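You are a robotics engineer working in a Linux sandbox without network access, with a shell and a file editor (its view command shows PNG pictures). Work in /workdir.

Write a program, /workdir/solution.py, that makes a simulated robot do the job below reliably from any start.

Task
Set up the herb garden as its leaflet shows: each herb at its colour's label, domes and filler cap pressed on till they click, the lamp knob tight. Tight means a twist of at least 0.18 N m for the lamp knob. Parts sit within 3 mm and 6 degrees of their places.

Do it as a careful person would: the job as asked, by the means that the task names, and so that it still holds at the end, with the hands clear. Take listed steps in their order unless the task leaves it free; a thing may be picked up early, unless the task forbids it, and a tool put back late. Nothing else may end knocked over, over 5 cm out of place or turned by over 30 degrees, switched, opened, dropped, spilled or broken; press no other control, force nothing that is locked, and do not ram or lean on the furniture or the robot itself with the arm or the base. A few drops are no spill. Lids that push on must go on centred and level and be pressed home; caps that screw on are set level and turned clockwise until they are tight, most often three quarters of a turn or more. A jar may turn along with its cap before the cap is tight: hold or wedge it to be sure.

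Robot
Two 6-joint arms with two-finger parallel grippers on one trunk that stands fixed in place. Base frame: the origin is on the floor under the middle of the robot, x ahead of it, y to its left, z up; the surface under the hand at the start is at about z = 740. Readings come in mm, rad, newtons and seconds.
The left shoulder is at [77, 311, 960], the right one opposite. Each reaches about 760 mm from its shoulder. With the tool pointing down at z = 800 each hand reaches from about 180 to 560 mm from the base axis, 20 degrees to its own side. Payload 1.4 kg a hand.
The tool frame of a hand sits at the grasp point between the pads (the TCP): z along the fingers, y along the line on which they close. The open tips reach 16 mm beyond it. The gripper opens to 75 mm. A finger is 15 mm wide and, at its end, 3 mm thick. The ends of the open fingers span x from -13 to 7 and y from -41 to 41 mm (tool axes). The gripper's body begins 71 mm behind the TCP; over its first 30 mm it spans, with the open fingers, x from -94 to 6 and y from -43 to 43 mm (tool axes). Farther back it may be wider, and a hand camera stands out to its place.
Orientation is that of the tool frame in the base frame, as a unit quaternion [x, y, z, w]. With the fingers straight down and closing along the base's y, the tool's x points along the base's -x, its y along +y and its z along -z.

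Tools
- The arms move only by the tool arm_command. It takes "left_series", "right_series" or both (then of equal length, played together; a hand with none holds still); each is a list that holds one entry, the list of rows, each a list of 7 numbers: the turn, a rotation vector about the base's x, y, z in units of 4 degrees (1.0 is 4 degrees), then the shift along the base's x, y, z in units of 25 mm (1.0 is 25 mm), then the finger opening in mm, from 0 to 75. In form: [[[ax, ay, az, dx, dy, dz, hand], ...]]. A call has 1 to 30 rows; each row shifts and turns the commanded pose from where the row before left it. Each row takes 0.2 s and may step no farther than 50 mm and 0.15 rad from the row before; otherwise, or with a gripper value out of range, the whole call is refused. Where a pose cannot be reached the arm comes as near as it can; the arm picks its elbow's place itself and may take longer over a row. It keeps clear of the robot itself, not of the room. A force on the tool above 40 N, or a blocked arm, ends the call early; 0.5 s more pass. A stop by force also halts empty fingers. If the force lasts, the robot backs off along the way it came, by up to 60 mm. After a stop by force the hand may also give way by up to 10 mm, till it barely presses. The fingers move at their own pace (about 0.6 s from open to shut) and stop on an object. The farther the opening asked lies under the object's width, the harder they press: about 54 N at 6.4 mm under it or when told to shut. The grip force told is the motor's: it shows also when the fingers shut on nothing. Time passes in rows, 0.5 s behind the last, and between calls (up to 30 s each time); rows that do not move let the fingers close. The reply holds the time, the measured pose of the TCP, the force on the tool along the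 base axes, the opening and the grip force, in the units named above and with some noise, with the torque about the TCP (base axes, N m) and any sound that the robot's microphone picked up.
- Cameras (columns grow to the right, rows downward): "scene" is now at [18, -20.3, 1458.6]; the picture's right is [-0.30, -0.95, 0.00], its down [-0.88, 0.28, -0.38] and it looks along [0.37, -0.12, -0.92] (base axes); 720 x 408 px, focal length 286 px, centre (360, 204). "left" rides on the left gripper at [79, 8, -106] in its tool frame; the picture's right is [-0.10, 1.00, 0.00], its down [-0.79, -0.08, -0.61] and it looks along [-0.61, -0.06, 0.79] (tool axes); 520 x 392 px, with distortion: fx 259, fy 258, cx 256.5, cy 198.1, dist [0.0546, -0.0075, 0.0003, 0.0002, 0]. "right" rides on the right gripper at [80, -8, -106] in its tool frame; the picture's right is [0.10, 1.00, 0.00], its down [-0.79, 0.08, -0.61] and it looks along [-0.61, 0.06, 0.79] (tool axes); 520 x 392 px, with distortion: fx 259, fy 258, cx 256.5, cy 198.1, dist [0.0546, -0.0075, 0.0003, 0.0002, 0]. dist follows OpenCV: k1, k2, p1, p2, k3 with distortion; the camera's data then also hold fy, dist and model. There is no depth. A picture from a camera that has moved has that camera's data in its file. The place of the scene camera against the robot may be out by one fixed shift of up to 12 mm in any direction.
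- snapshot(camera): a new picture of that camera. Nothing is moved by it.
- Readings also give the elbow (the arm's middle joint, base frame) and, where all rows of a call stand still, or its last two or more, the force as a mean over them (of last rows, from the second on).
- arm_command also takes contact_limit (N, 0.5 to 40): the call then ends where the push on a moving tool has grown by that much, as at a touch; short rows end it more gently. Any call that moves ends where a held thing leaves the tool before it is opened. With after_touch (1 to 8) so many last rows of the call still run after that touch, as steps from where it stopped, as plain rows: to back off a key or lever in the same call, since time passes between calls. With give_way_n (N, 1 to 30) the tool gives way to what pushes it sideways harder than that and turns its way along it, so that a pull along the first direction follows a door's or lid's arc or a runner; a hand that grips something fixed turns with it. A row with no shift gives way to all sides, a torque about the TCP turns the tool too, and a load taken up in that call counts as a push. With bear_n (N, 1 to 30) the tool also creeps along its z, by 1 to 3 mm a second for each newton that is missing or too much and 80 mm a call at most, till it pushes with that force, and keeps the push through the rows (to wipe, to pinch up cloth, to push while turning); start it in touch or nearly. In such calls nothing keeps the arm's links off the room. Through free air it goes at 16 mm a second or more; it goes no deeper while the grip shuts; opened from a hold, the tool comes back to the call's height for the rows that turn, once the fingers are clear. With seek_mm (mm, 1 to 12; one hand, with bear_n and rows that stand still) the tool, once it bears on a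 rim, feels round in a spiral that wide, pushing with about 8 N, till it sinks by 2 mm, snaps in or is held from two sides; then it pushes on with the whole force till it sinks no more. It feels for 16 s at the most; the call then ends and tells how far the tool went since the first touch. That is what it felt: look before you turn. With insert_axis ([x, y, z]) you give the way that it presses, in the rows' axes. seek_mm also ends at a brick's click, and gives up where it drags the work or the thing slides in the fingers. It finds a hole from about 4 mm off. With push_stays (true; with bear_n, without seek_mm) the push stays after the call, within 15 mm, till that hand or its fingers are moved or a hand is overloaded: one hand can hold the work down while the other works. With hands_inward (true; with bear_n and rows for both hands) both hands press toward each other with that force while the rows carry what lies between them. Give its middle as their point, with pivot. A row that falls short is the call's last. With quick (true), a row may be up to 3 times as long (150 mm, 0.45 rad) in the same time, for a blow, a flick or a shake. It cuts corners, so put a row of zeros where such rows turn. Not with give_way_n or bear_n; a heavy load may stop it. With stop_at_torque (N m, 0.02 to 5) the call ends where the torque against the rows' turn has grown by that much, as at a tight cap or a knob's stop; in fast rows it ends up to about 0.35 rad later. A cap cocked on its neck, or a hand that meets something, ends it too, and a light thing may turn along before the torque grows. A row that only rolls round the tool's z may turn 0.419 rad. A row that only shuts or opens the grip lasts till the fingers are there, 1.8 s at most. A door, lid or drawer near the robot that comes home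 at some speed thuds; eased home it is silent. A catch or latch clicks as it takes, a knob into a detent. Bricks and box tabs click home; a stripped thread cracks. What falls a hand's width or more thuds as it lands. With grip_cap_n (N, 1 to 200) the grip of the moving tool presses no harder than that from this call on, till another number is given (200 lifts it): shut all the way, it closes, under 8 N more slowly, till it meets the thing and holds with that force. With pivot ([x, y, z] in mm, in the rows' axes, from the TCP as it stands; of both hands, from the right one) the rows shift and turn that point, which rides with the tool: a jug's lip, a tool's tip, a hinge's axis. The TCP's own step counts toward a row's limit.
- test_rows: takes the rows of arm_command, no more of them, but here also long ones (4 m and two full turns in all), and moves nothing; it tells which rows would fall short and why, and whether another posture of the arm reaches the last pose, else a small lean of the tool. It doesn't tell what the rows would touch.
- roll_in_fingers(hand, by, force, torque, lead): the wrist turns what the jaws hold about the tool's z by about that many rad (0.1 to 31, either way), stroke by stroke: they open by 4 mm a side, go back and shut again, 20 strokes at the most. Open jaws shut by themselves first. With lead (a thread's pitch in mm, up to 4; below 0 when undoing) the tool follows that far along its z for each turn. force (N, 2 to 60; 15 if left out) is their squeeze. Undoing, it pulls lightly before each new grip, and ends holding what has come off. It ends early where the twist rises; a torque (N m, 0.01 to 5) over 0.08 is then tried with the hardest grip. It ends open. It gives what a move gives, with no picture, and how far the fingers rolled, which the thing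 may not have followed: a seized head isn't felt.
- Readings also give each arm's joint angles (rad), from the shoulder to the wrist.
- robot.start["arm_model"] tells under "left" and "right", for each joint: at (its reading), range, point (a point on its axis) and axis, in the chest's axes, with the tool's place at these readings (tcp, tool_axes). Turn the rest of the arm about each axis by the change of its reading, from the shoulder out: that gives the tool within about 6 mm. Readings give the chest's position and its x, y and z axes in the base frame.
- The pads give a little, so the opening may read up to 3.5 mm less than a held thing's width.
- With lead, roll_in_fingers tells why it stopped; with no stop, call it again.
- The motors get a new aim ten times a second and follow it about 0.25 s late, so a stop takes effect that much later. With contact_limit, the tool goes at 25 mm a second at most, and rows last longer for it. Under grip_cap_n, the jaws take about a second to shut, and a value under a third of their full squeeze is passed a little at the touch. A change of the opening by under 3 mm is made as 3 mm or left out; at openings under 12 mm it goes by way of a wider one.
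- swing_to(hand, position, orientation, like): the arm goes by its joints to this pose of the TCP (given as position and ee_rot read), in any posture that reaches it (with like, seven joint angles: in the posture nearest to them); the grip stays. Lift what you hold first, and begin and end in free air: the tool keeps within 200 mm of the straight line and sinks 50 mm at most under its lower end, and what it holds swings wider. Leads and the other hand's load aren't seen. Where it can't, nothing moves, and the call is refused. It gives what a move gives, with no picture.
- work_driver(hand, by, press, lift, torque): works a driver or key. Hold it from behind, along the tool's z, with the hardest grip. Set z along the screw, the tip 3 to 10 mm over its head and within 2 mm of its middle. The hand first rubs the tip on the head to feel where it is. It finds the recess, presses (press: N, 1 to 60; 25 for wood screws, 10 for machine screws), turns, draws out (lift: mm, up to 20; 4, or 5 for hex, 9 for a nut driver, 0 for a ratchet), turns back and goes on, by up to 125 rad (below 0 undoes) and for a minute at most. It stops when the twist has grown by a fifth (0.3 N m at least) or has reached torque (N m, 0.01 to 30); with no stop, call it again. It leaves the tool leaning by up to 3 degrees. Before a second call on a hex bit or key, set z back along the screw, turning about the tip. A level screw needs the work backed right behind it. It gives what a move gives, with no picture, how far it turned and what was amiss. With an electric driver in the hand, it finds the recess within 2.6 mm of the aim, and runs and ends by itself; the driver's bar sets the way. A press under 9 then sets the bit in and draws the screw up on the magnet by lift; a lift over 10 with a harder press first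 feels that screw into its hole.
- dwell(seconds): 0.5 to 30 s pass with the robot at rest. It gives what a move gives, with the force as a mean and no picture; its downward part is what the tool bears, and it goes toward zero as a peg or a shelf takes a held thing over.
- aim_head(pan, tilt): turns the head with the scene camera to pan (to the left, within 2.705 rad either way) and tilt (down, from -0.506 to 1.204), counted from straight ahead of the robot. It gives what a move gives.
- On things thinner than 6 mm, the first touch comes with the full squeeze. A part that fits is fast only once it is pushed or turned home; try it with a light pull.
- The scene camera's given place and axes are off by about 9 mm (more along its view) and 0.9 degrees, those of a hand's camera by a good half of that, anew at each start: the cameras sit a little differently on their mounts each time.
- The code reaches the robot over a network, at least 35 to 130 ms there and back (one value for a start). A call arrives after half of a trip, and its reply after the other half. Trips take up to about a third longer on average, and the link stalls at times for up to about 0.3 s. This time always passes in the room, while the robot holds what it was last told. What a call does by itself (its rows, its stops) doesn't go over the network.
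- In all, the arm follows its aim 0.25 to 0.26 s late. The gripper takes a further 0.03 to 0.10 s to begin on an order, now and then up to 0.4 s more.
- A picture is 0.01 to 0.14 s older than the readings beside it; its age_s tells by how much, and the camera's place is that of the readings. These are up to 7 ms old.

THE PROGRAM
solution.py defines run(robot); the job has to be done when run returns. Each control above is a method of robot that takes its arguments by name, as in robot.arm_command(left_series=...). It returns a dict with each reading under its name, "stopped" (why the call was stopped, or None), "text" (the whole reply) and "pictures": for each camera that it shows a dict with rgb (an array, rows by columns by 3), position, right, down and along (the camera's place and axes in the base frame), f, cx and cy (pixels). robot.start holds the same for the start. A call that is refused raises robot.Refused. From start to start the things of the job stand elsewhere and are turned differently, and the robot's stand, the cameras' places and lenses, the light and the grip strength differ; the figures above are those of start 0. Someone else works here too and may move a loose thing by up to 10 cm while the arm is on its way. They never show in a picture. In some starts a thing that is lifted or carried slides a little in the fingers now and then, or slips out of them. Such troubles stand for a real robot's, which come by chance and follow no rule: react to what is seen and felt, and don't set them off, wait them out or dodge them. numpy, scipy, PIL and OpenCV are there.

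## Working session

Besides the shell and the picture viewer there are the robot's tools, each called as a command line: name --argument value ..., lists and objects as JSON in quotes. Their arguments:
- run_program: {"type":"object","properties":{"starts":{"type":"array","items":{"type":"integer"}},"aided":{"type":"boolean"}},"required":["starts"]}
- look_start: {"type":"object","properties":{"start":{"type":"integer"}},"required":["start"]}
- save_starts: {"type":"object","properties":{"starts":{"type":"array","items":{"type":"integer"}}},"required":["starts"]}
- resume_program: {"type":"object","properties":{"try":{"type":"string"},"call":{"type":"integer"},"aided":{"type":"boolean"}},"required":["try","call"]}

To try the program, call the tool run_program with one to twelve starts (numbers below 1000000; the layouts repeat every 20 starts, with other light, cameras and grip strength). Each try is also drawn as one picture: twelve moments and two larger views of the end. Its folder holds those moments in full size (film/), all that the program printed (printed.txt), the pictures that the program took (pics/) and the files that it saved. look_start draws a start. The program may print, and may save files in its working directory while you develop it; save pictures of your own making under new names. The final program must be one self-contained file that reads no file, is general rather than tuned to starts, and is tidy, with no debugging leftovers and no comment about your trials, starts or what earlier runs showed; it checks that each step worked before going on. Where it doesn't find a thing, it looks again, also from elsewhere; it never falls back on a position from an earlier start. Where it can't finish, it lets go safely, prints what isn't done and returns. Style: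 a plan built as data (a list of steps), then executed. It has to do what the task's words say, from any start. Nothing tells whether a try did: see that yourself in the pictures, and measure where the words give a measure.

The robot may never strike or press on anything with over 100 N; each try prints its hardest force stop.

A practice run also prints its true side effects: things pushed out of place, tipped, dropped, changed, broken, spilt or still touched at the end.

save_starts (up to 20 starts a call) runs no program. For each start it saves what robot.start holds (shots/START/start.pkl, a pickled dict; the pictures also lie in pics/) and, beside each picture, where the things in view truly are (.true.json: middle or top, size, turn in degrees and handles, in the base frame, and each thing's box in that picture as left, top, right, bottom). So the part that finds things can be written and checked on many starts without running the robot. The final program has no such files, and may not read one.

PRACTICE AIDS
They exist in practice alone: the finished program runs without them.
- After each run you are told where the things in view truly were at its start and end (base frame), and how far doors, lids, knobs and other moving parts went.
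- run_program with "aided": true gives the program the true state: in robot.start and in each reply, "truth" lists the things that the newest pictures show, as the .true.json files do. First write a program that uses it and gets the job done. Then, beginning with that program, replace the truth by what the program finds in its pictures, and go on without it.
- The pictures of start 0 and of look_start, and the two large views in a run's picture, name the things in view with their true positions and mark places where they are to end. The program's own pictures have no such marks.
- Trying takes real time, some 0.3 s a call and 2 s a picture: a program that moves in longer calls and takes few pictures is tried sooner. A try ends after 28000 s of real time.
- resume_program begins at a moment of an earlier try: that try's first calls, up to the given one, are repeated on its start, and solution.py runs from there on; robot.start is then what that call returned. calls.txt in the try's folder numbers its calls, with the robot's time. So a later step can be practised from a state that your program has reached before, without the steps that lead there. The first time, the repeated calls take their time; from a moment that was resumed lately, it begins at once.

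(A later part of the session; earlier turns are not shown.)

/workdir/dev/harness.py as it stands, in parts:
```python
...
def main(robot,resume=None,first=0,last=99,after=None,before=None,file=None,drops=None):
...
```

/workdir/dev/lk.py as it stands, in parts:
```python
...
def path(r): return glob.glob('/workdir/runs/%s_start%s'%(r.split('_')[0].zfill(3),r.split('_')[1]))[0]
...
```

run_program --starts '[32,33,34,35,36,37,38,39,40,41,42,43]'

```text
start 32: the program ran to its end; ended at 1312 s after 771 calls; force stops 0; side effects: none; picture: runs/030_start32/film.png
truly, at the start (base frame, mm): water pump middle [510.0, 265.0, 771.0], turned -90.0 degrees; pump filter middle [510.0, 191.0, 766.0], turned -90.0 degrees; grow deck middle [393.0, -40.0, 763.0], turned -90.0 degrees; grow basket middle [434.0, 265.0, 773.0], turned -90.0 degrees; basil plug middle [357.0, 118.0, 777.0], turned -90.0 degrees; grow basket middle [434.0, 191.0, 773.0], turned -90.0 degrees; dill plug middle [417.0, 118.0, 777.0], turned -90.0 degrees; grow basket middle [362.0, 265.0, 773.0], turned -90.0 degrees; thyme plug middle [477.0, 118.0, 777.0], turned -90.0 degrees; grow basket middle [362.0, 191.0, 773.0], turned -90.0 degrees; chive plug middle [537.0, 118.0, 777.0], turned -90.0 degrees; lamp mast middle [617.0, 125.0, 833.0], turned -90.0 degrees; grow lamp middle [570.0, -280.0, 762.0], turned -90.0 degrees; filler cap middle [582.0, 265.0, 759.0], turned -90.0 degrees; grow dome middle [360.0, -215.0, 767.0], turned -90.0 degrees; grow dome middle [360.0, -297.0, 767.0], turned -90.0 degrees
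truly, at the end (base frame, mm): grow deck middle [548.0, -39.0, 814.0], turned -89.0 degrees; grow basket middle [521.0, 12.0, 798.0], turned -106.0 degrees; basil plug middle [583.0, 13.0, 806.0], turned -92.0 degrees; grow basket middle [523.0, -92.0, 798.0], turned -119.0 degrees; thyme plug middle [521.0, 12.0, 806.0], turned -91.0 degrees; grow basket middle [583.0, 13.0, 798.0], turned -89.0 degrees; chive plug middle [522.0, -92.0, 806.0], turned -44.0 degrees; lamp mast middle [632.0, -37.0, 845.0], turned -89.0 degrees; grow lamp middle [579.0, -38.0, 910.0], turned -89.0 degrees; filler cap middle [504.0, -40.0, 814.0], turned -104.0 degrees; grow dome middle [583.0, 13.0, 833.0], turned -89.0 degrees; grow dome middle [523.0, -92.0, 833.0], turned -75.0 degrees; grow dome middle [585.0, -90.0, 833.0], turned -74.0 degrees; grow dome middle [521.0, 12.0, 833.0], turned -57.0 degrees; lamp knob middle [630.0, -37.0, 924.0], turned -150.0 degrees; dryer ball middle [597.0, 395.0, 772.0], turned -90.0 degrees
the herb garden is set up

start 33: the program ran to its end; ended at 614 s after 243 calls; force stops 0; side effects: none; picture: runs/030_start33/film.png
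truly, at the start (base frame, mm): water pump middle [510.0, 265.0, 771.0], turned -90.0 degrees; pump filter middle [510.0, 191.0, 766.0], turned -90.0 degrees; grow deck middle [393.0, -40.0, 763.0], turned -90.0 degrees; grow basket middle [434.0, 265.0, 773.0], turned -90.0 degrees; basil plug middle [357.0, 118.0, 777.0], turned -90.0 degrees; grow basket middle [434.0, 191.0, 773.0], turned -90.0 degrees; dill plug middle [417.0, 118.0, 777.0], turned -90.0 degrees; grow basket middle [362.0, 265.0, 773.0], turned -90.0 degrees; thyme plug middle [477.0, 118.0, 777.0], turned -90.0 degrees; grow basket middle [362.0, 191.0, 773.0], turned -90.0 degrees; chive plug middle [537.0, 118.0, 777.0], turned -90.0 degrees; lamp mast middle [617.0, 125.0, 833.0], turned -90.0 degrees; grow lamp middle [570.0, -280.0, 762.0], turned -90.0 degrees; filler cap middle [582.0, 265.0, 759.0], turned -90.0 degrees; grow dome middle [360.0, -215.0, 767.0], turned -90.0 degrees; grow dome middle [360.0, -297.0, 767.0], turned -90.0 degrees
truly, at the end (base frame, mm): water pump middle [510.0, 265.0, 771.0], turned -90.0 degrees; pump filter middle [510.0, 191.0, 766.0], turned -90.0 degrees; grow deck middle [388.0, -157.0, 779.0], turned -92.0 degrees; grow basket middle [434.0, 265.0, 773.0], turned -90.0 degrees; basil plug middle [357.0, 118.0, 777.0], turned -90.0 degrees; grow basket middle [434.0, 191.0, 773.0], turned -90.0 degrees; dill plug middle [417.0, 118.0, 777.0], turned -90.0 degrees; grow basket middle [362.0, 265.0, 773.0], turned -90.0 degrees; thyme plug middle [477.0, 118.0, 777.0], turned -90.0 degrees; grow basket middle [362.0, 191.0, 773.0], turned -90.0 degrees; chive plug middle [537.0, 118.0, 777.0], turned -90.0 degrees; lamp mast middle [617.0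, 125.0, 833.0], turned -90.0 degrees; grow lamp middle [570.0, -280.0, 762.0], turned -90.0 degrees; filler cap middle [582.0, 265.0, 759.0], turned -90.0 degrees; grow dome middle [360.0, -215.0, 767.0], turned -90.0 degrees; grow dome middle [360.0, -297.0, 767.0], turned -90.0 degrees
lift the deck aside: the deck has slipped out of the fingers
lift the deck aside: the deck is not to be found
lift the deck aside: the deck is not to be found
lift the deck aside: the deck is not to be found
lift the deck aside: the deck is not to be found
lift the deck aside: the deck is not to be found
not done: lift the deck aside; draw the tank within reach; filter into the tank; pump into the tank; deck onto the tank; filler cap pressed on; basket into the deck; basket into the deck; basket into the deck; basket into the deck; herb at its label; herb at its label; herb at its label; herb at its label; dome pressed on; dome pressed on; dome pressed on; dome pressed on; mast into its socket; lamp onto the mast; knob onto its screw; knob tight; garden back to the tank's place

start 34: the program ran to its end; ended at 1289 s after 812 calls; force stops 0; side effects: none; picture: runs/030_start34/film.png
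truly, at the start (base frame, mm): water pump middle [510.0, 265.0, 771.0], turned -90.0 degrees; pump filter middle [510.0, 191.0, 766.0], turned -90.0 degrees; grow deck middle [393.0, -40.0, 763.0], turned -90.0 degrees; grow basket middle [434.0, 265.0, 773.0], turned -90.0 degrees; basil plug middle [357.0, 118.0, 777.0], turned -90.0 degrees; grow basket middle [434.0, 191.0, 773.0], turned -90.0 degrees; dill plug middle [417.0, 118.0, 777.0], turned -90.0 degrees; grow basket middle [362.0, 265.0, 773.0], turned -90.0 degrees; thyme plug middle [477.0, 118.0, 777.0], turned -90.0 degrees; grow basket middle [362.0, 191.0, 773.0], turned -90.0 degrees; chive plug middle [537.0, 118.0, 777.0], turned -90.0 degrees; lamp mast middle [617.0, 125.0, 833.0], turned -90.0 degrees; grow lamp middle [570.0, -280.0, 762.0], turned -90.0 degrees; filler cap middle [582.0, 265.0, 759.0], turned -90.0 degrees; grow dome middle [360.0, -215.0, 767.0], turned -90.0 degrees; grow dome middle [360.0, -297.0, 767.0], turned -90.0 degrees
truly, at the end (base frame, mm): grow deck middle [551.0, -24.0, 814.0], turned -84.0 degrees; grow basket middle [520.0, 25.0, 798.0], turned -99.0 degrees; basil plug middle [582.0, 31.0, 806.0], turned -85.0 degrees; grow basket middle [531.0, -78.0, 798.0], turned -110.0 degrees; thyme plug middle [520.0, 25.0, 806.0], turned -84.0 degrees; grow basket middle [582.0, 31.0, 798.0], turned -85.0 degrees; chive plug middle [530.0, -78.0, 806.0], turned -38.0 degrees; lamp mast middle [635.0, -16.0, 845.0], turned -84.0 degrees; grow lamp middle [582.0, -21.0, 910.0], turned -85.0 degrees; filler cap middle [507.0, -28.0, 814.0], turned -100.0 degrees; grow dome middle [582.0, 31.0, 833.0], turned -86.0 degrees; grow dome middle [531.0, -78.0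, 833.0], turned -69.0 degrees; grow dome middle [520.0, 25.0, 833.0], turned -54.0 degrees; lamp knob middle [633.0, -16.0, 924.0], turned -119.0 degrees; dryer ball middle [597.0, 395.0, 772.0], turned -90.0 degrees; wooden tray middle [590.0, -480.0, 756.0], turned -90.0 degrees
pump into the tank: the pump has slipped out of the fingers
knob tight: the lamp is not where it was
the herb garden is set up

start 35: the program ran to its end; ended at 1309 s after 826 calls; force stops 0; side effects: none; picture: runs/030_start35/film.png
truly, at the start (base frame, mm): water pump middle [510.0, 265.0, 771.0], turned -90.0 degrees; pump filter middle [510.0, 191.0, 766.0], turned -90.0 degrees; grow deck middle [393.0, -40.0, 763.0], turned -90.0 degrees; grow basket middle [434.0, 265.0, 773.0], turned -90.0 degrees; basil plug middle [357.0, 118.0, 777.0], turned -90.0 degrees; grow basket middle [434.0, 191.0, 773.0], turned -90.0 degrees; dill plug middle [417.0, 118.0, 777.0], turned -90.0 degrees; grow basket middle [362.0, 265.0, 773.0], turned -90.0 degrees; thyme plug middle [477.0, 118.0, 777.0], turned -90.0 degrees; grow basket middle [362.0, 191.0, 773.0], turned -90.0 degrees; chive plug middle [537.0, 118.0, 777.0], turned -90.0 degrees; lamp mast middle [617.0, 125.0, 833.0], turned -90.0 degrees; grow lamp middle [570.0, -280.0, 762.0], turned -90.0 degrees; filler cap middle [582.0, 265.0, 759.0], turned -90.0 degrees; grow dome middle [360.0, -215.0, 767.0], turned -90.0 degrees; grow dome middle [360.0, -297.0, 767.0], turned -90.0 degrees
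truly, at the end (base frame, mm): grow deck middle [554.0, -34.0, 814.0], turned -89.0 degrees; grow basket middle [527.0, 17.0, 798.0], turned -104.0 degrees; basil plug middle [590.0, 19.0, 806.0], turned -92.0 degrees; grow basket middle [591.0, -85.0, 798.0], turned -119.0 degrees; grow basket middle [530.0, -87.0, 798.0], turned -120.0 degrees; thyme plug middle [527.0, 17.0, 806.0], turned -92.0 degrees; grow basket middle [589.0, 19.0, 798.0], turned -90.0 degrees; chive plug middle [530.0, -87.0, 806.0], turned -45.0 degrees; lamp mast middle [637.0, -32.0, 845.0], turned -89.0 degrees; grow lamp middle [584.0, -33.0, 910.0], turned -89.0 degrees; filler cap middle [510.0, -35.0, 814.0], turned -104.0 degrees; grow dome middle [589.0, 19.0, 833.0], turned -90.0 degrees; grow dome middle [530.0, -87.0, 833.0], turned -74.0 degrees; grow dome middle [527.0, 17.0, 833.0], turned -59.0 degrees; lamp knob middle [636.0, -32.0, 924.0], turned -126.0 degrees; dryer ball middle [597.0, 395.0, 772.0], turned -90.0 degrees
lift the deck aside: the deck has slipped out of the fingers
basket into the deck: the basket has slipped out of the fingers
the herb garden is set up

start 36: the program ran to its end; ended at 1188 s after 737 calls; force stops 0; side effects: none; picture: runs/030_start36/film.png
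truly, at the start (base frame, mm): water pump middle [510.0, 265.0, 771.0], turned -90.0 degrees; pump filter middle [510.0, 191.0, 766.0], turned -90.0 degrees; grow deck middle [393.0, -40.0, 763.0], turned -90.0 degrees; grow basket middle [434.0, 265.0, 773.0], turned -90.0 degrees; basil plug middle [357.0, 118.0, 777.0], turned -90.0 degrees; grow basket middle [434.0, 191.0, 773.0], turned -90.0 degrees; dill plug middle [417.0, 118.0, 777.0], turned -90.0 degrees; grow basket middle [362.0, 265.0, 773.0], turned -90.0 degrees; thyme plug middle [477.0, 118.0, 777.0], turned -90.0 degrees; grow basket middle [362.0, 191.0, 773.0], turned -90.0 degrees; chive plug middle [537.0, 118.0, 777.0], turned -90.0 degrees; lamp mast middle [617.0, 125.0, 833.0], turned -90.0 degrees; grow lamp middle [570.0, -280.0, 762.0], turned -90.0 degrees; filler cap middle [582.0, 265.0, 759.0], turned -90.0 degrees; grow dome middle [360.0, -215.0, 767.0], turned -90.0 degrees; grow dome middle [360.0, -297.0, 767.0], turned -90.0 degrees
truly, at the end (base frame, mm): grow deck middle [547.0, -38.0, 814.0], turned -89.0 degrees; grow basket middle [520.0, 14.0, 798.0], turned -104.0 degrees; basil plug middle [582.0, 14.0, 806.0], turned -85.0 degrees; grow basket middle [583.0, -90.0, 798.0], turned -104.0 degrees; grow basket middle [522.0, -90.0, 798.0], turned -119.0 degrees; thyme plug middle [520.0, 14.0, 806.0], turned -89.0 degrees; grow basket middle [582.0, 14.0, 798.0], turned -89.0 degrees; chive plug middle [522.0, -90.0, 806.0], turned -44.0 degrees; lamp mast middle [630.0, -37.0, 845.0], turned -89.0 degrees; grow lamp middle [577.0, -37.0, 910.0], turned -90.0 degrees; filler cap middle [503.0, -39.0, 814.0], turned -120.0 degrees; grow dome middle [582.0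, 14.0, 833.0], turned -89.0 degrees; grow dome middle [522.0, -90.0, 833.0], turned -74.0 degrees; grow dome middle [520.0, 14.0, 833.0], turned -54.0 degrees; lamp knob middle [629.0, -37.0, 924.0], turned -118.0 degrees; dryer ball middle [597.0, 395.0, 772.0], turned -90.0 degrees
the herb garden is set up

start 37: the program ran to its end; ended at 1176 s after 738 calls; force stops 0; side effects: none; picture: runs/030_start37/film.png
truly, at the start (base frame, mm): water pump middle [510.0, 265.0, 771.0], turned -90.0 degrees; pump filter middle [510.0, 191.0, 766.0], turned -90.0 degrees; grow deck middle [393.0, -40.0, 763.0], turned -90.0 degrees; grow basket middle [434.0, 265.0, 773.0], turned -90.0 degrees; basil plug middle [357.0, 118.0, 777.0], turned -90.0 degrees; grow basket middle [434.0, 191.0, 773.0], turned -90.0 degrees; dill plug middle [417.0, 118.0, 777.0], turned -90.0 degrees; grow basket middle [362.0, 265.0, 773.0], turned -90.0 degrees; thyme plug middle [477.0, 118.0, 777.0], turned -90.0 degrees; grow basket middle [362.0, 191.0, 773.0], turned -90.0 degrees; chive plug middle [537.0, 118.0, 777.0], turned -90.0 degrees; lamp mast middle [617.0, 125.0, 833.0], turned -90.0 degrees; grow lamp middle [570.0, -280.0, 762.0], turned -90.0 degrees; filler cap middle [582.0, 265.0, 759.0], turned -90.0 degrees; grow dome middle [360.0, -215.0, 767.0], turned -90.0 degrees; grow dome middle [360.0, -297.0, 767.0], turned -90.0 degrees
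truly, at the end (base frame, mm): grow deck middle [555.0, -37.0, 814.0], turned -89.0 degrees; grow basket middle [529.0, 15.0, 798.0], turned -105.0 degrees; basil plug middle [590.0, 16.0, 806.0], turned -90.0 degrees; grow basket middle [592.0, -88.0, 798.0], turned -120.0 degrees; grow basket middle [530.0, -89.0, 798.0], turned -121.0 degrees; thyme plug middle [529.0, 15.0, 806.0], turned -93.0 degrees; grow basket middle [590.0, 16.0, 798.0], turned -91.0 degrees; chive plug middle [531.0, -89.0, 806.0], turned -37.0 degrees; lamp mast middle [639.0, -35.0, 845.0], turned -89.0 degrees; grow lamp middle [585.0, -36.0, 910.0], turned -89.0 degrees; filler cap middle [511.0, -37.0, 814.0], turned -105.0 degrees; grow dome middle [590.0, 16.0, 833.0], turned -90.0 degrees; grow dome middle [530.0, -89.0, 833.0], turned -77.0 degrees; grow dome middle [529.0, 15.0, 833.0], turned -59.0 degrees; lamp knob middle [637.0, -35.0, 924.0], turned -138.0 degrees; dryer ball middle [597.0, 395.0, 772.0], turned -90.0 degrees
the herb garden is set up

start 38: the program ran to its end; ended at 1325 s after 819 calls; force stops 0; side effects: none; picture: runs/030_start38/film.png
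truly, at the start (base frame, mm): water pump middle [510.0, 265.0, 771.0], turned -90.0 degrees; pump filter middle [510.0, 191.0, 766.0], turned -90.0 degrees; grow deck middle [393.0, -40.0, 763.0], turned -90.0 degrees; grow basket middle [434.0, 265.0, 773.0], turned -90.0 degrees; basil plug middle [357.0, 118.0, 777.0], turned -90.0 degrees; grow basket middle [434.0, 191.0, 773.0], turned -90.0 degrees; dill plug middle [417.0, 118.0, 777.0], turned -90.0 degrees; grow basket middle [362.0, 265.0, 773.0], turned -90.0 degrees; thyme plug middle [477.0, 118.0, 777.0], turned -90.0 degrees; grow basket middle [362.0, 191.0, 773.0], turned -90.0 degrees; chive plug middle [537.0, 118.0, 777.0], turned -90.0 degrees; lamp mast middle [617.0, 125.0, 833.0], turned -90.0 degrees; grow lamp middle [570.0, -280.0, 762.0], turned -90.0 degrees; filler cap middle [582.0, 265.0, 759.0], turned -90.0 degrees; grow dome middle [360.0, -215.0, 767.0], turned -90.0 degrees; grow dome middle [360.0, -297.0, 767.0], turned -90.0 degrees
truly, at the end (base frame, mm): grow deck middle [568.0, -33.0, 814.0], turned -88.0 degrees; grow basket middle [541.0, 18.0, 798.0], turned -95.0 degrees; basil plug middle [602.0, 20.0, 806.0], turned -89.0 degrees; grow basket middle [606.0, -83.0, 798.0], turned -105.0 degrees; grow basket middle [545.0, -86.0, 798.0], turned -119.0 degrees; thyme plug middle [541.0, 18.0, 806.0], turned -89.0 degrees; grow basket middle [603.0, 20.0, 798.0], turned -88.0 degrees; chive plug middle [545.0, -86.0, 806.0], turned -119.0 degrees; lamp mast middle [652.0, -30.0, 845.0], turned -88.0 degrees; grow lamp middle [599.0, -32.0, 910.0], turned -88.0 degrees; filler cap middle [524.0, -35.0, 814.0], turned -108.0 degrees; grow dome middle [603.0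, 20.0, 833.0], turned -74.0 degrees; grow dome middle [545.0, -86.0, 833.0], turned -74.0 degrees; grow dome middle [606.0, -83.0, 833.0], turned -74.0 degrees; grow dome middle [541.0, 18.0, 833.0], turned -74.0 degrees; lamp knob middle [650.0, -30.0, 924.0], turned -121.0 degrees
lift the deck aside: the deck has slipped out of the fingers
lamp onto the mast: the lamp has slipped out of the fingers
the herb garden is set up

start 39: the program ran to its end; ended at 1279 s after 803 calls; force stops 0; side effects: none; picture: runs/030_start39/film.png
truly, at the start (base frame, mm): water pump middle [510.0, 265.0, 771.0], turned -90.0 degrees; pump filter middle [510.0, 191.0, 766.0], turned -90.0 degrees; grow deck middle [393.0, -40.0, 763.0], turned -90.0 degrees; grow basket middle [434.0, 265.0, 773.0], turned -90.0 degrees; basil plug middle [357.0, 118.0, 777.0], turned -90.0 degrees; grow basket middle [434.0, 191.0, 773.0], turned -90.0 degrees; dill plug middle [417.0, 118.0, 777.0], turned -90.0 degrees; grow basket middle [362.0, 265.0, 773.0], turned -90.0 degrees; thyme plug middle [477.0, 118.0, 777.0], turned -90.0 degrees; grow basket middle [362.0, 191.0, 773.0], turned -90.0 degrees; chive plug middle [537.0, 118.0, 777.0], turned -90.0 degrees; lamp mast middle [617.0, 125.0, 833.0], turned -90.0 degrees; grow lamp middle [570.0, -280.0, 762.0], turned -90.0 degrees; filler cap middle [582.0, 265.0, 759.0], turned -90.0 degrees; grow dome middle [360.0, -215.0, 767.0], turned -90.0 degrees; grow dome middle [360.0, -297.0, 767.0], turned -90.0 degrees
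truly, at the end (base frame, mm): grow deck middle [564.0, -39.0, 814.0], turned -89.0 degrees; grow basket middle [537.0, 13.0, 798.0], turned -119.0 degrees; basil plug middle [599.0, 14.0, 806.0], turned -88.0 degrees; grow basket middle [602.0, -90.0, 798.0], turned -104.0 degrees; grow basket middle [539.0, -91.0, 798.0], turned -118.0 degrees; thyme plug middle [537.0, 13.0, 806.0], turned -92.0 degrees; grow basket middle [599.0, 14.0, 798.0], turned -89.0 degrees; chive plug middle [539.0, -91.0, 806.0], turned -40.0 degrees; lamp mast middle [648.0, -37.0, 845.0], turned -89.0 degrees; grow lamp middle [595.0, -38.0, 910.0], turned -89.0 degrees; filler cap middle [520.0, -40.0, 814.0], turned -118.0 degrees; grow dome middle [599.0, 14.0, 833.0], turned -73.0 degrees; grow dome middle [539.0, -91.0, 833.0], turned -73.0 degrees; grow dome middle [602.0, -90.0, 833.0], turned -74.0 degrees; grow dome middle [537.0, 13.0, 833.0], turned -59.0 degrees; lamp knob middle [646.0, -37.0, 924.0], turned -116.0 degrees
lift the deck aside: the deck has slipped out of the fingers
the herb garden is set up

start 40: the program ran to its end; ended at 1286 s after 802 calls; force stops 0; side effects: none; picture: runs/030_start40/film.png
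truly, at the start (base frame, mm): water pump middle [510.0, 265.0, 771.0], turned -90.0 degrees; pump filter middle [510.0, 191.0, 766.0], turned -90.0 degrees; grow deck middle [393.0, -40.0, 763.0], turned -90.0 degrees; grow basket middle [434.0, 265.0, 773.0], turned -90.0 degrees; basil plug middle [357.0, 118.0, 777.0], turned -90.0 degrees; grow basket middle [434.0, 191.0, 773.0], turned -90.0 degrees; dill plug middle [417.0, 118.0, 777.0], turned -90.0 degrees; grow basket middle [362.0, 265.0, 773.0], turned -90.0 degrees; thyme plug middle [477.0, 118.0, 777.0], turned -90.0 degrees; grow basket middle [362.0, 191.0, 773.0], turned -90.0 degrees; chive plug middle [537.0, 118.0, 777.0], turned -90.0 degrees; lamp mast middle [617.0, 125.0, 833.0], turned -90.0 degrees; grow lamp middle [570.0, -280.0, 762.0], turned -90.0 degrees; filler cap middle [582.0, 265.0, 759.0], turned -90.0 degrees; grow dome middle [360.0, -215.0, 767.0], turned -90.0 degrees; grow dome middle [360.0, -297.0, 767.0], turned -90.0 degrees
truly, at the end (base frame, mm): grow deck middle [545.0, -35.0, 814.0], turned -89.0 degrees; grow basket middle [518.0, 17.0, 798.0], turned -102.0 degrees; basil plug middle [581.0, 18.0, 806.0], turned -90.0 degrees; grow basket middle [581.0, -87.0, 798.0], turned -102.0 degrees; dill plug middle [582.0, -87.0, 806.0], turned -119.0 degrees; grow basket middle [520.0, -87.0, 798.0], turned -119.0 degrees; thyme plug middle [518.0, 17.0, 806.0], turned -92.0 degrees; grow basket middle [581.0, 18.0, 798.0], turned -90.0 degrees; chive plug middle [520.0, -87.0, 806.0], turned -43.0 degrees; lamp mast middle [629.0, -34.0, 845.0], turned -89.0 degrees; grow lamp middle [575.0, -34.0, 910.0], turned -90.0 degrees; filler cap middle [501.0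, -35.0, 814.0], turned -105.0 degrees; grow dome middle [581.0, 18.0, 833.0], turned -90.0 degrees; grow dome middle [520.0, -87.0, 833.0], turned -74.0 degrees; grow dome middle [581.0, -87.0, 833.0], turned -75.0 degrees; grow dome middle [518.0, 17.0, 833.0], turned -60.0 degrees
the herb garden is set up

start 41: the program ran to its end; ended at 472 s after 204 calls; force stops 0; side effects: none; picture: runs/030_start41/film.png
truly, at the start (base frame, mm): water pump middle [510.0, 265.0, 771.0], turned -90.0 degrees; pump filter middle [510.0, 191.0, 766.0], turned -90.0 degrees; grow deck middle [393.0, -40.0, 763.0], turned -90.0 degrees; grow basket middle [434.0, 265.0, 773.0], turned -90.0 degrees; basil plug middle [357.0, 118.0, 777.0], turned -90.0 degrees; grow basket middle [434.0, 191.0, 773.0], turned -90.0 degrees; dill plug middle [417.0, 118.0, 777.0], turned -90.0 degrees; grow basket middle [362.0, 265.0, 773.0], turned -90.0 degrees; thyme plug middle [477.0, 118.0, 777.0], turned -90.0 degrees; grow basket middle [362.0, 191.0, 773.0], turned -90.0 degrees; chive plug middle [537.0, 118.0, 777.0], turned -90.0 degrees; lamp mast middle [617.0, 125.0, 833.0], turned -90.0 degrees; grow lamp middle [570.0, -280.0, 762.0], turned -90.0 degrees; filler cap middle [582.0, 265.0, 759.0], turned -90.0 degrees; grow dome middle [360.0, -215.0, 767.0], turned -90.0 degrees; grow dome middle [360.0, -297.0, 767.0], turned -90.0 degrees
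truly, at the end (base frame, mm): water pump middle [510.0, 265.0, 771.0], turned -90.0 degrees; pump filter middle [510.0, 191.0, 766.0], turned -90.0 degrees; grow deck middle [393.0, -40.0, 763.0], turned -90.0 degrees; grow basket middle [434.0, 265.0, 773.0], turned -90.0 degrees; basil plug middle [357.0, 118.0, 777.0], turned -90.0 degrees; grow basket middle [434.0, 191.0, 773.0], turned -90.0 degrees; dill plug middle [417.0, 118.0, 777.0], turned -90.0 degrees; grow basket middle [362.0, 265.0, 773.0], turned -90.0 degrees; thyme plug middle [477.0, 118.0, 777.0], turned -90.0 degrees; grow basket middle [362.0, 191.0, 773.0], turned -90.0 degrees; chive plug middle [537.0, 118.0, 777.0], turned -90.0 degrees; lamp mast middle [617.0, 125.0, 833.0], turned -90.0 degrees; grow lamp middle [570.0, -280.0, 762.0], turned -90.0 degrees; filler cap middle [582.0, 265.0, 759.0], turned -90.0 degrees; grow dome middle [360.0, -215.0, 767.0], turned -90.0 degrees; grow dome middle [360.0, -297.0, 767.0], turned -90.0 degrees
find the parts: not found: mast
find the parts: not found: mast
find the parts: not found: mast
find the parts: not found: mast
find the parts: not found: mast
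find the parts: not found: mast
not done: find the parts; lift the deck aside; draw the tank within reach; filter into the tank; pump into the tank; deck onto the tank; filler cap pressed on; basket into the deck; basket into the deck; basket into the deck; basket into the deck; herb at its label; herb at its label; herb at its label; herb at its label; dome pressed on; dome pressed on; dome pressed on; dome pressed on; mast into its socket; lamp onto the mast; knob onto its screw; knob tight; garden back to the tank's place

start 42: the program ran to its end; ended at 1195 s after 725 calls; force stops 0; side effects: none; picture: runs/030_start42/film.png
truly, at the start (base frame, mm): water pump middle [510.0, 265.0, 771.0], turned -90.0 degrees; pump filter middle [510.0, 191.0, 766.0], turned -90.0 degrees; grow deck middle [393.0, -40.0, 763.0], turned -90.0 degrees; grow basket middle [434.0, 265.0, 773.0], turned -90.0 degrees; basil plug middle [357.0, 118.0, 777.0], turned -90.0 degrees; grow basket middle [434.0, 191.0, 773.0], turned -90.0 degrees; dill plug middle [417.0, 118.0, 777.0], turned -90.0 degrees; grow basket middle [362.0, 265.0, 773.0], turned -90.0 degrees; thyme plug middle [477.0, 118.0, 777.0], turned -90.0 degrees; grow basket middle [362.0, 191.0, 773.0], turned -90.0 degrees; chive plug middle [537.0, 118.0, 777.0], turned -90.0 degrees; lamp mast middle [617.0, 125.0, 833.0], turned -90.0 degrees; grow lamp middle [570.0, -280.0, 762.0], turned -90.0 degrees; filler cap middle [582.0, 265.0, 759.0], turned -90.0 degrees; grow dome middle [360.0, -215.0, 767.0], turned -90.0 degrees; grow dome middle [360.0, -297.0, 767.0], turned -90.0 degrees
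truly, at the end (base frame, mm): grow deck middle [569.0, -33.0, 814.0], turned -89.0 degrees; grow basket middle [542.0, 18.0, 798.0], turned -104.0 degrees; basil plug middle [604.0, 20.0, 806.0], turned -89.0 degrees; grow basket middle [607.0, -85.0, 798.0], turned -103.0 degrees; grow basket middle [545.0, -86.0, 798.0], turned -119.0 degrees; thyme plug middle [542.0, 18.0, 806.0], turned -88.0 degrees; grow basket middle [604.0, 20.0, 798.0], turned -89.0 degrees; chive plug middle [545.0, -86.0, 806.0], turned -42.0 degrees; lamp mast middle [652.0, -32.0, 845.0], turned -89.0 degrees; grow lamp middle [599.0, -33.0, 910.0], turned -89.0 degrees; filler cap middle [525.0, -34.0, 814.0], turned -118.0 degrees; grow dome middle [604.0, 20.0, 833.0], turned -74.0 degrees; grow dome middle [545.0, -86.0, 833.0], turned -73.0 degrees; grow dome middle [542.0, 18.0, 833.0], turned -59.0 degrees; lamp knob middle [651.0, -32.0, 924.0], turned -131.0 degrees; dryer ball middle [597.0, 395.0, 772.0], turned -90.0 degrees
the herb garden is set up

start 43: the program ran to its end; ended at 1245 s after 742 calls; force stops 0; side effects: none; picture: runs/030_start43/film.png
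truly, at the start (base frame, mm): water pump middle [510.0, 265.0, 771.0], turned -90.0 degrees; pump filter middle [510.0, 191.0, 766.0], turned -90.0 degrees; grow deck middle [393.0, -40.0, 763.0], turned -90.0 degrees; grow basket middle [434.0, 265.0, 773.0], turned -90.0 degrees; basil plug middle [357.0, 118.0, 777.0], turned -90.0 degrees; grow basket middle [434.0, 191.0, 773.0], turned -90.0 degrees; dill plug middle [417.0, 118.0, 777.0], turned -90.0 degrees; grow basket middle [362.0, 265.0, 773.0], turned -90.0 degrees; thyme plug middle [477.0, 118.0, 777.0], turned -90.0 degrees; grow basket middle [362.0, 191.0, 773.0], turned -90.0 degrees; chive plug middle [537.0, 118.0, 777.0], turned -90.0 degrees; lamp mast middle [617.0, 125.0, 833.0], turned -90.0 degrees; grow lamp middle [570.0, -280.0, 762.0], turned -90.0 degrees; filler cap middle [582.0, 265.0, 759.0], turned -90.0 degrees; grow dome middle [360.0, -215.0, 767.0], turned -90.0 degrees; grow dome middle [360.0, -297.0, 767.0], turned -90.0 degrees
truly, at the end (base frame, mm): grow deck middle [554.0, -38.0, 814.0], turned -89.0 degrees; grow basket middle [526.0, 14.0, 798.0], turned -104.0 degrees; basil plug middle [588.0, 15.0, 806.0], turned -91.0 degrees; grow basket middle [528.0, -90.0, 798.0], turned -114.0 degrees; thyme plug middle [526.0, 14.0, 806.0], turned -90.0 degrees; grow basket middle [588.0, 15.0, 798.0], turned -89.0 degrees; chive plug middle [528.0, -90.0, 806.0], turned -44.0 degrees; lamp mast middle [637.0, -36.0, 845.0], turned -89.0 degrees; grow lamp middle [584.0, -37.0, 910.0], turned -89.0 degrees; filler cap middle [510.0, -39.0, 814.0], turned -103.0 degrees; grow dome middle [588.0, 15.0, 833.0], turned -89.0 degrees; grow dome middle [528.0, -90.0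, 833.0], turned -74.0 degrees; grow dome middle [526.0, 14.0, 833.0], turned -59.0 degrees; lamp knob middle [636.0, -36.0, 924.0], turned -121.0 degrees; dryer ball middle [597.0, 395.0, 772.0], turned -90.0 degrees; wooden tray middle [590.0, -480.0, 756.0], turned -90.0 degrees
the herb garden is set up
```

```bash
cd /workdir/runs; ls 030_start33; ls 030_start33/pics | head -5; ls 030_start33/pics | wc -l; for s in 33 35 38 39 32; do echo == $s; sed -n '34,43p' 030_start$s/calls.txt | cut -c1-220; done; grep -n "left the" 030_start*/calls.txt | cut -c1-200
```

```text
calls.txt
film
film.png
pics
printed.txt
solution.py
000_left.json
000_left.png
000_right.json
000_right.png
000_scene.json
212
== 33
34 65.7 s arm_command
35 65.7 s snapshot
36 67.5 s arm_command
37 67.6 s snapshot
38 69.8 s arm_command
39 72.7 s arm_command
40 73.8 s arm_command
41 75.6 s arm_command
42 79.0 s arm_command
43 79.2 s snapshot
== 35
34 71.0 s snapshot
35 72.2 s arm_command
36 73.6 s arm_command
37 74.6 s arm_command
38 74.7 s snapshot
39 76.5 s arm_command
40 76.6 s snapshot
41 78.8 s arm_command
42 80.4 s arm_command
43 81.6 s arm_command
== 38
34 67.9 s arm_command
35 68.0 s snapshot
36 69.4 s arm_command
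37 69.5 s snapshot
38 71.8 s arm_command
39 75.0 s arm_command
40 76.2 s arm_command
41 78.1 s arm_command
42 81.5 s arm_command
43 81.6 s snapshot
== 39
34 70.4 s snapshot
35 71.8 s arm_command
36 73.2 s arm_command
37 73.2 s snapshot
38 74.9 s arm_command
39 74.9 s snapshot
40 77.3 s arm_command
41 78.5 s arm_command
42 80.3 s arm_command
43 84.5 s arm_command
== 32
34 67.2 s arm_command
35 79.2 s arm_command
36 79.3 s snapshot
37 80.6 s arm_command
38 81.7 s arm_command
39 83.2 s arm_command
40 83.3 s snapshot
41 85.0 s arm_command
42 85.2 s snapshot
43 87.5 s arm_command
```

View /workdir/runs/030_start33/film.png

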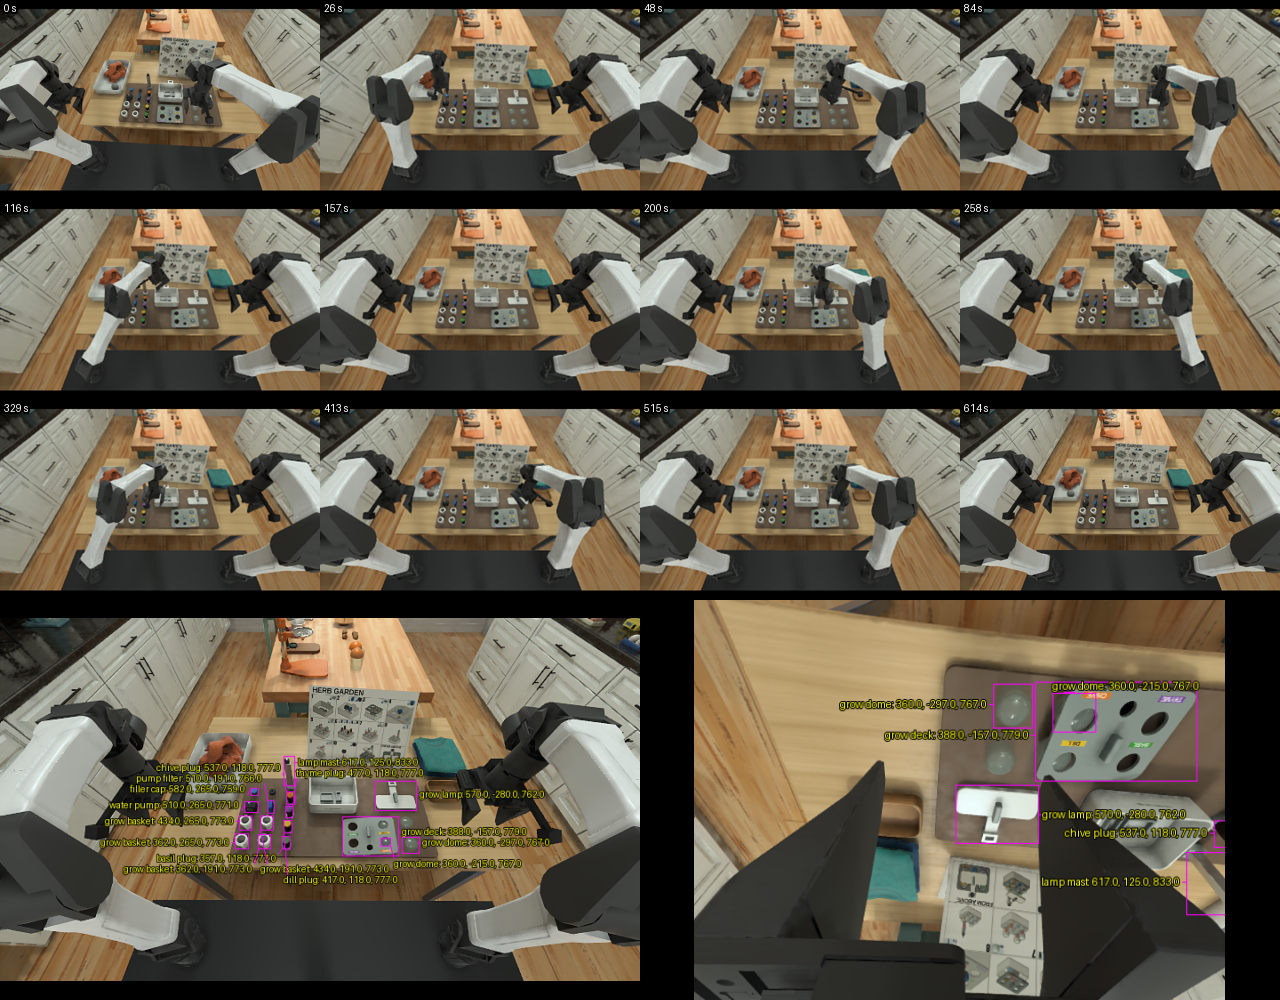

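```bash
cd /workdir; cat > solution.py <<'E'
import sys,os; sys.path[:0]=['/workdir/src','/workdir/dev']
import numpy as np, harness, i_job
_a=i_job.attempt
def attempt(bench, words, action, *arguments):
    for _ in range(1 if words.startswith('find') else 2):
        try:
            action(bench, *arguments); return True
        except (i_job.Trouble, bench.robot.Refused) as trouble:
            i_job.print(f"{words}: {trouble}"); harness.log(bench.robot.last['text'][:900])
    return False
i_job.attempt=attempt
def run(robot):
    harness.main(robot,last=1)
E
```

```text
(no output)
```

run_program --starts '[33,39,41]' --aided true

```text
start 33: the program ran to its end; ended at 91 s after 50 calls; force stops 0; side effects: none; picture: runs/031_start33/film.png
truly, at the start (base frame, mm): water pump middle [510.0, 265.0, 771.0], turned -90.0 degrees; pump filter middle [510.0, 191.0, 766.0], turned -90.0 degrees; grow deck middle [393.0, -40.0, 763.0], turned -90.0 degrees; grow basket middle [434.0, 265.0, 773.0], turned -90.0 degrees; basil plug middle [357.0, 118.0, 777.0], turned -90.0 degrees; grow basket middle [434.0, 191.0, 773.0], turned -90.0 degrees; dill plug middle [417.0, 118.0, 777.0], turned -90.0 degrees; grow basket middle [362.0, 265.0, 773.0], turned -90.0 degrees; thyme plug middle [477.0, 118.0, 777.0], turned -90.0 degrees; grow basket middle [362.0, 191.0, 773.0], turned -90.0 degrees; chive plug middle [537.0, 118.0, 777.0], turned -90.0 degrees; lamp mast middle [617.0, 125.0, 833.0], turned -90.0 degrees; grow lamp middle [570.0, -280.0, 762.0], turned -90.0 degrees; filler cap middle [582.0, 265.0, 759.0], turned -90.0 degrees; grow dome middle [360.0, -215.0, 767.0], turned -90.0 degrees; grow dome middle [360.0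, -297.0, 767.0], turned -90.0 degrees
truly, at the end (base frame, mm): water pump middle [510.0, 265.0, 771.0], turned -90.0 degrees; pump filter middle [510.0, 191.0, 766.0], turned -90.0 degrees; grow deck middle [392.0, -41.0, 763.0], turned -90.0 degrees; grow basket middle [434.0, 265.0, 773.0], turned -90.0 degrees; basil plug middle [357.0, 118.0, 777.0], turned -90.0 degrees; grow basket middle [434.0, 191.0, 773.0], turned -90.0 degrees; dill plug middle [417.0, 118.0, 777.0], turned -90.0 degrees; grow basket middle [362.0, 265.0, 773.0], turned -90.0 degrees; thyme plug middle [477.0, 118.0, 777.0], turned -90.0 degrees; grow basket middle [362.0, 191.0, 773.0], turned -90.0 degrees; chive plug middle [537.0, 118.0, 777.0], turned -90.0 degrees; lamp mast middle [617.0, 125.0, 833.0], turned -90.0 degrees; grow lamp middle [570.0, -280.0, 762.0], turned -90.0 degrees; filler cap middle [582.0, 265.0, 759.0], turned -90.0 degrees; grow dome middle [360.0, -215.0, 767.0], turned -90.0 degrees; grow dome middle [360.0, -297.0, 767.0], turned -90.0 degrees
calls 50 clock 90 real 135

start 39: the program ran to its end; ended at 117 s after 62 calls; force stops 0; side effects: none; picture: runs/031_start39/film.png
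truly, at the start (base frame, mm): water pump middle [510.0, 265.0, 771.0], turned -90.0 degrees; pump filter middle [510.0, 191.0, 766.0], turned -90.0 degrees; grow deck middle [393.0, -40.0, 763.0], turned -90.0 degrees; grow basket middle [434.0, 265.0, 773.0], turned -90.0 degrees; basil plug middle [357.0, 118.0, 777.0], turned -90.0 degrees; grow basket middle [434.0, 191.0, 773.0], turned -90.0 degrees; dill plug middle [417.0, 118.0, 777.0], turned -90.0 degrees; grow basket middle [362.0, 265.0, 773.0], turned -90.0 degrees; thyme plug middle [477.0, 118.0, 777.0], turned -90.0 degrees; grow basket middle [362.0, 191.0, 773.0], turned -90.0 degrees; chive plug middle [537.0, 118.0, 777.0], turned -90.0 degrees; lamp mast middle [617.0, 125.0, 833.0], turned -90.0 degrees; grow lamp middle [570.0, -280.0, 762.0], turned -90.0 degrees; filler cap middle [582.0, 265.0, 759.0], turned -90.0 degrees; grow dome middle [360.0, -215.0, 767.0], turned -90.0 degrees; grow dome middle [360.0, -297.0, 767.0], turned -90.0 degrees
truly, at the end (base frame, mm): water pump middle [510.0, 265.0, 771.0], turned -90.0 degrees; pump filter middle [510.0, 191.0, 766.0], turned -90.0 degrees; grow deck middle [386.0, -91.0, 763.0], turned -91.0 degrees; grow basket middle [434.0, 265.0, 773.0], turned -90.0 degrees; basil plug middle [357.0, 118.0, 777.0], turned -90.0 degrees; grow basket middle [434.0, 191.0, 773.0], turned -90.0 degrees; dill plug middle [417.0, 118.0, 777.0], turned -90.0 degrees; grow basket middle [362.0, 265.0, 773.0], turned -90.0 degrees; thyme plug middle [477.0, 118.0, 777.0], turned -90.0 degrees; grow basket middle [362.0, 191.0, 773.0], turned -90.0 degrees; chive plug middle [537.0, 118.0, 777.0], turned -90.0 degrees; lamp mast middle [617.0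, 125.0, 833.0], turned -90.0 degrees; grow lamp middle [570.0, -280.0, 762.0], turned -90.0 degrees; filler cap middle [582.0, 265.0, 759.0], turned -90.0 degrees; grow dome middle [360.0, -215.0, 767.0], turned -90.0 degrees; grow dome middle [360.0, -297.0, 767.0], turned -90.0 degrees
lift the deck aside: the deck is not where it was
calls 62 clock 116 real 163

start 41: the program ran to its end; ended at 89 s after 34 calls; force stops 0; side effects: none; picture: runs/031_start41/film.png
truly, at the start (base frame, mm): water pump middle [510.0, 265.0, 771.0], turned -90.0 degrees; pump filter middle [510.0, 191.0, 766.0], turned -90.0 degrees; grow deck middle [393.0, -40.0, 763.0], turned -90.0 degrees; grow basket middle [434.0, 265.0, 773.0], turned -90.0 degrees; basil plug middle [357.0, 118.0, 777.0], turned -90.0 degrees; grow basket middle [434.0, 191.0, 773.0], turned -90.0 degrees; dill plug middle [417.0, 118.0, 777.0], turned -90.0 degrees; grow basket middle [362.0, 265.0, 773.0], turned -90.0 degrees; thyme plug middle [477.0, 118.0, 777.0], turned -90.0 degrees; grow basket middle [362.0, 191.0, 773.0], turned -90.0 degrees; chive plug middle [537.0, 118.0, 777.0], turned -90.0 degrees; lamp mast middle [617.0, 125.0, 833.0], turned -90.0 degrees; grow lamp middle [570.0, -280.0, 762.0], turned -90.0 degrees; filler cap middle [582.0, 265.0, 759.0], turned -90.0 degrees; grow dome middle [360.0, -215.0, 767.0], turned -90.0 degrees; grow dome middle [360.0, -297.0, 767.0], turned -90.0 degrees
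truly, at the end (base frame, mm): water pump middle [510.0, 265.0, 771.0], turned -90.0 degrees; pump filter middle [510.0, 191.0, 766.0], turned -90.0 degrees; grow deck middle [393.0, -40.0, 763.0], turned -90.0 degrees; grow basket middle [434.0, 265.0, 773.0], turned -90.0 degrees; basil plug middle [357.0, 118.0, 777.0], turned -90.0 degrees; grow basket middle [434.0, 191.0, 773.0], turned -90.0 degrees; dill plug middle [417.0, 118.0, 777.0], turned -90.0 degrees; grow basket middle [362.0, 265.0, 773.0], turned -90.0 degrees; thyme plug middle [477.0, 118.0, 777.0], turned -90.0 degrees; grow basket middle [362.0, 191.0, 773.0], turned -90.0 degrees; chive plug middle [537.0, 118.0, 777.0], turned -90.0 degrees; lamp mast middle [617.0, 125.0, 833.0], turned -90.0 degrees; grow lamp middle [570.0, -280.0, 762.0], turned -90.0 degrees; filler cap middle [582.0, 265.0, 759.0], turned -90.0 degrees; grow dome middle [360.0, -215.0, 767.0], turned -90.0 degrees; grow dome middle [360.0, -297.0, 767.0], turned -90.0 degrees
find the parts: not found: mast
GAVE UP at 0 find the parts
calls 34 clock 89 real 148
```

```bash
cd /workdir/runs; for s in 33 39 41; do echo == $s; cut -c1-260 031_start$s/log.txt | tail -32; done
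```

```text
== 33
== STEP 0 call 0 find the parts
P  view 0.82 [10.3 -5.9 -9.9 0.1 1.9 2.6]
P  view 0.84 [9.8 -8.9 -8.6 0.1 2 2.8]
P  view 0.8 [8.6 -8.3 -9.9 -0.3 2.2 2.6]
P  view 0.81 [8.7 -4.4 -7.3 0.7 3 2.6]
P  view 0.77 [6.9 -0.7 -4.5 -0.5 -2.9 2.3]
P  view 0.75 [8.1 -2 -4.2 -0.6 -3.1 2.4]
P  view 0.7 [6.8 -4.1 -3.5 -0.6 -2.7 2.9]
P  view 0.78 [9.5 -2.4 -3.3 -0.2 -3 2.2]
P  mat [46, 46, 45, 45]
survey level 747.9 [-0.2  3.8  1.3] [array([491.5, -39.8, 749. ])]
== STEP 1 call 30 lift the deck aside
32 61s take r tcp[388 -46 799] y-0 t29 fix[-1 -1.9 -2.5 -0.6 0.2 -0] w26.0 0.83 | deck 0.98/668 d[-0.1 0.5 -0.1] E:dec[-0.1 0.2 0.5]
35 64s take r tcp[392 -43 779] y-0 t30 fix[0 -0.3 -0.4 -0.1 -0.1 0.1] w26.0 0.78 | deck 0.97/772 d[0.2 -0.4 0.1] E:dec[0.1 -0.3 0.5]
37 66s take r tcp[391 -43 778] y-0 t30 fix[-0.1 -0.3 -0.1 0 0 0] w9.6 0.81 | deck 0.96/783 d[-0.1 -0.1 0] E:dec[0 -0.3 0.5]
== STEP 2 call 39 draw the tank within reach
41 77s put_down r tcp[389 -47 791] y0 t30 fix[-0.4 -1.2 -1.4 -0.2 0.2 0.1] w9.6 0.79 | deck 0.96/782 rel[-167.6 -3.2 12] E:dec[-0.3 -0.6 0.5]
43 79s put_down r tcp[390 -46 780] y0 t29 fix[0.2 0.1 0.1 0.1 0 0.1] w9.6 0.81 | deck 0.96/784 rel[-167.3 -3.1 2] E:dec[0.1 -0.5 0.5]
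45 80s put_down r tcp[391 -46 781] y-0 t30 fix[0.5 -0.2 0.3 0.1 -0.1 -0.1] w9.6 0.80 | deck 0.96/782 rel[-165.9 -2.4 2.4] E:dec[0.3 -0.8 -0.1]
49 85s put_down r tcp[393 -42 805] y-0 t31 fix[0.4 0.9 1.1 0.1 -0.2 -0.1] w20.6 0.83 | deck 0.98/627 d[-0.3 0.4 -0.1] E:dec[-0.1 -0.3 0.5]
== 39
left_ft_torque: [-0.03, -0.03, -0.03]
left_grip_width: 49.6
left_finger_force: 0.1
left_joint angles: [-0.246, 0.08, 0.0, 1.564, 1.484, 1.567, -0.251]
left_elbow: [100.1, 310.2, 1223.1]
right_position: [393.7, -32.8, 810.2]
right_ee_rot: [0.013, 0.961, 0.011, 0.278]
right_contact_force: [-0.4, -0.8, 1.4]
right_mean force: [-0.68, -1.48, 0.89]
right_ft_torque: [0.03, 0.04, 0.05]
right_grip_width: 25.6
right_finger_force: 0.0
right_joint angles: [0.752, 0.518, 0.0, 1.92, 0.264, 1.932, 0.696]
right_elbow: [170.1, -197.0, 1189.0]
right joints allow a turn about the tool's z of: [1.222, -2.793]
chest position: [-0.0, 0.1, 960.1]
chest axes: [[1.0, 0.0, 0.0], [0.0, 1.0, 0.0], [0.0, 0.0, 1.0]]
head pan, tilt: [0.351, 1.15]
39 78s glance r tcp[398 -37 899] y67 t-1 fix[4.8 -0.8 -0.7 -0.6 0.1 -0.4] w75.0 0.89
P  glance [393.9 -36.7 779.6] [1.25, 1.25, 0.73, 0.54, 0.5]
41 83s glance r tcp[386 -90 849] y3 t0 fix[1.2 -0.8 -1 -0.4 0 -0] w75.0 0.83
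P  second 1.3 [384.1 -89 749.8] 0
SOUGHT deck True at [384.1 -89 764.1] lean 0 true [384.3 -89.5 763.6]
43 87s take r tcp[382 -90 802] y-3 t27 fix[0.8 -0.6 -0.2 -0.1 -0.1 0.2] w26.2 0.83 | deck 0.99/956 d[0.2 -0.1 0] E:dec[0 0.3 0.5]
45 88s take r tcp[380 -91 780] y-3 t27 fix[-0.1 -1.6 -0.8 -0.2 0.2 -0.1] w26.2 0.82 | deck 0.98/1027 d[0 0.2 -0] E:dec[0.1 0.5 0.5]
47 90s take r tcp[382 -89 781] y-3 t27 fix[0.4 0.1 0.3 0.1 -0.1 0] w26.2 0.80 | deck 0.98/1035 d[0 -0.4 0.1] E:dec[0.1 0.1 0.5]
49 92s take r tcp[381 -89 781] y-3 t27 fix[-0.1 -0.1 -0.1 0 0 0.1] w9.7 0.81 | deck 0.98/1009 d[0.1 0 0] E:dec[0.1 -0.6 -0.5]
== STEP 2 call 51 draw the tank within reach
53 102s put_down r tcp[378 -92 820] y-2 t26 fix[-0.3 -0.1 -0.6 -0.2 0.2 0.2] w9.4 0.83 | deck 0.08/902 SLID[1.7 0.2 4.2 -0.1 -1.2 0.1] rel[-176.2 -53.9 35.1] E:dec[0.1 0.3 0.6]
55 105s put_down r tcp[380 -92 788] y-3 t26 fix[1 -0.6 0.4 0.1 -0.1 -0.1] w9.4 0.82 | deck 0.98/979 rel[-175.2 -54.1 2.2] E:dec[0.2 -0.8 -0.3]
57 106s put_down r tcp[379 -92 787] y-3 t26 fix[-0.5 -1 -0.7 -0.1 0.1 0] w9.4 0.80 | deck 0.98/981 rel[-175.5 -54.1 1.7] E:dec[0 -0.6 0.2]
61 111s put_down r tcp[385 -88 813] y-3 t27 fix[-0.3 -0.3 -0.2 0 0 -0] w20.4 0.85 | deck 0.98/808 d[0.4 0.2 -0] E:dec[-0.4 -0.7 0.5]
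== 41
== STEP 0 call 0 find the parts
P  view 0.82 [-10.4 -8.3 -6.2 1.9 2.1 1.9]
P  view 0.78 [-11.5 -10.8 -5.2 1.7 2.2 1.8]
P  view 0.71 [-12.6 -11.7 -7.6 1.3 2.5 2.1]
P  view 0.78 [-12 -6.8 -6.3 2.1 2.7 1.8]
P  view 0.77 [-14.2 -13.7 -4.5 -0.4 0.1 -0.3]
P  view 0.72 [-13.6 -13.3 -3.9 -0.2 0.2 -0.1]
P  view 0.65 [-14.8 -13.3 -4.5 -0.2 0.3 -0.1]
P  view 0.82 [-12.6 -15.4 -4.3 -0.4 0.1 -0.1]
P find the parts: not found: mast
clock: 89.1
left_position: [301.2, 371.5, 1024.5]
left_ee_rot: [0.001, 1.0, 0.0, 0.006]
left_contact_force: [1.4, -0.2, -0.2]
left_ft_torque: [-0.01, -0.04, -0.01]
left_grip_width: 49.6
left_finger_force: 0.1
left_joint angles: [-0.246, 0.086, 0.0, 1.559, 1.487, 1.569, -0.248]
left_elbow: [101.0, 309.9, 1223.0]
right_position: [299.8, -370.0, 1020.9]
right_ee_rot: [0.001, 1.0, -0.001, 0.004]
right_contact_force: [0.7, 1.2, -0.7]
right_ft_torque: [0.02, -0.01, 0.01]
right_grip_width: 50.4
right_finger_force: 0.0
right_joint angles: [-0.243, 0.079, 0.0, 1.58, 1.475, 1.569, -0.243]
right_elbow: [100.0, -309.8, 1223.1]
right joints allow a turn about the tool's z of: [2.443, -1.92]
chest position: [0.0, 0.1, 960.1]
chest axes: [[1.0, 0.0, 0.0], [0.0, 1.0, 0.0], [0.0, 0.0, 1.0]]
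head pan, tilt: [-0.349, 1.15]
P GAVE UP at 0 find the parts
```

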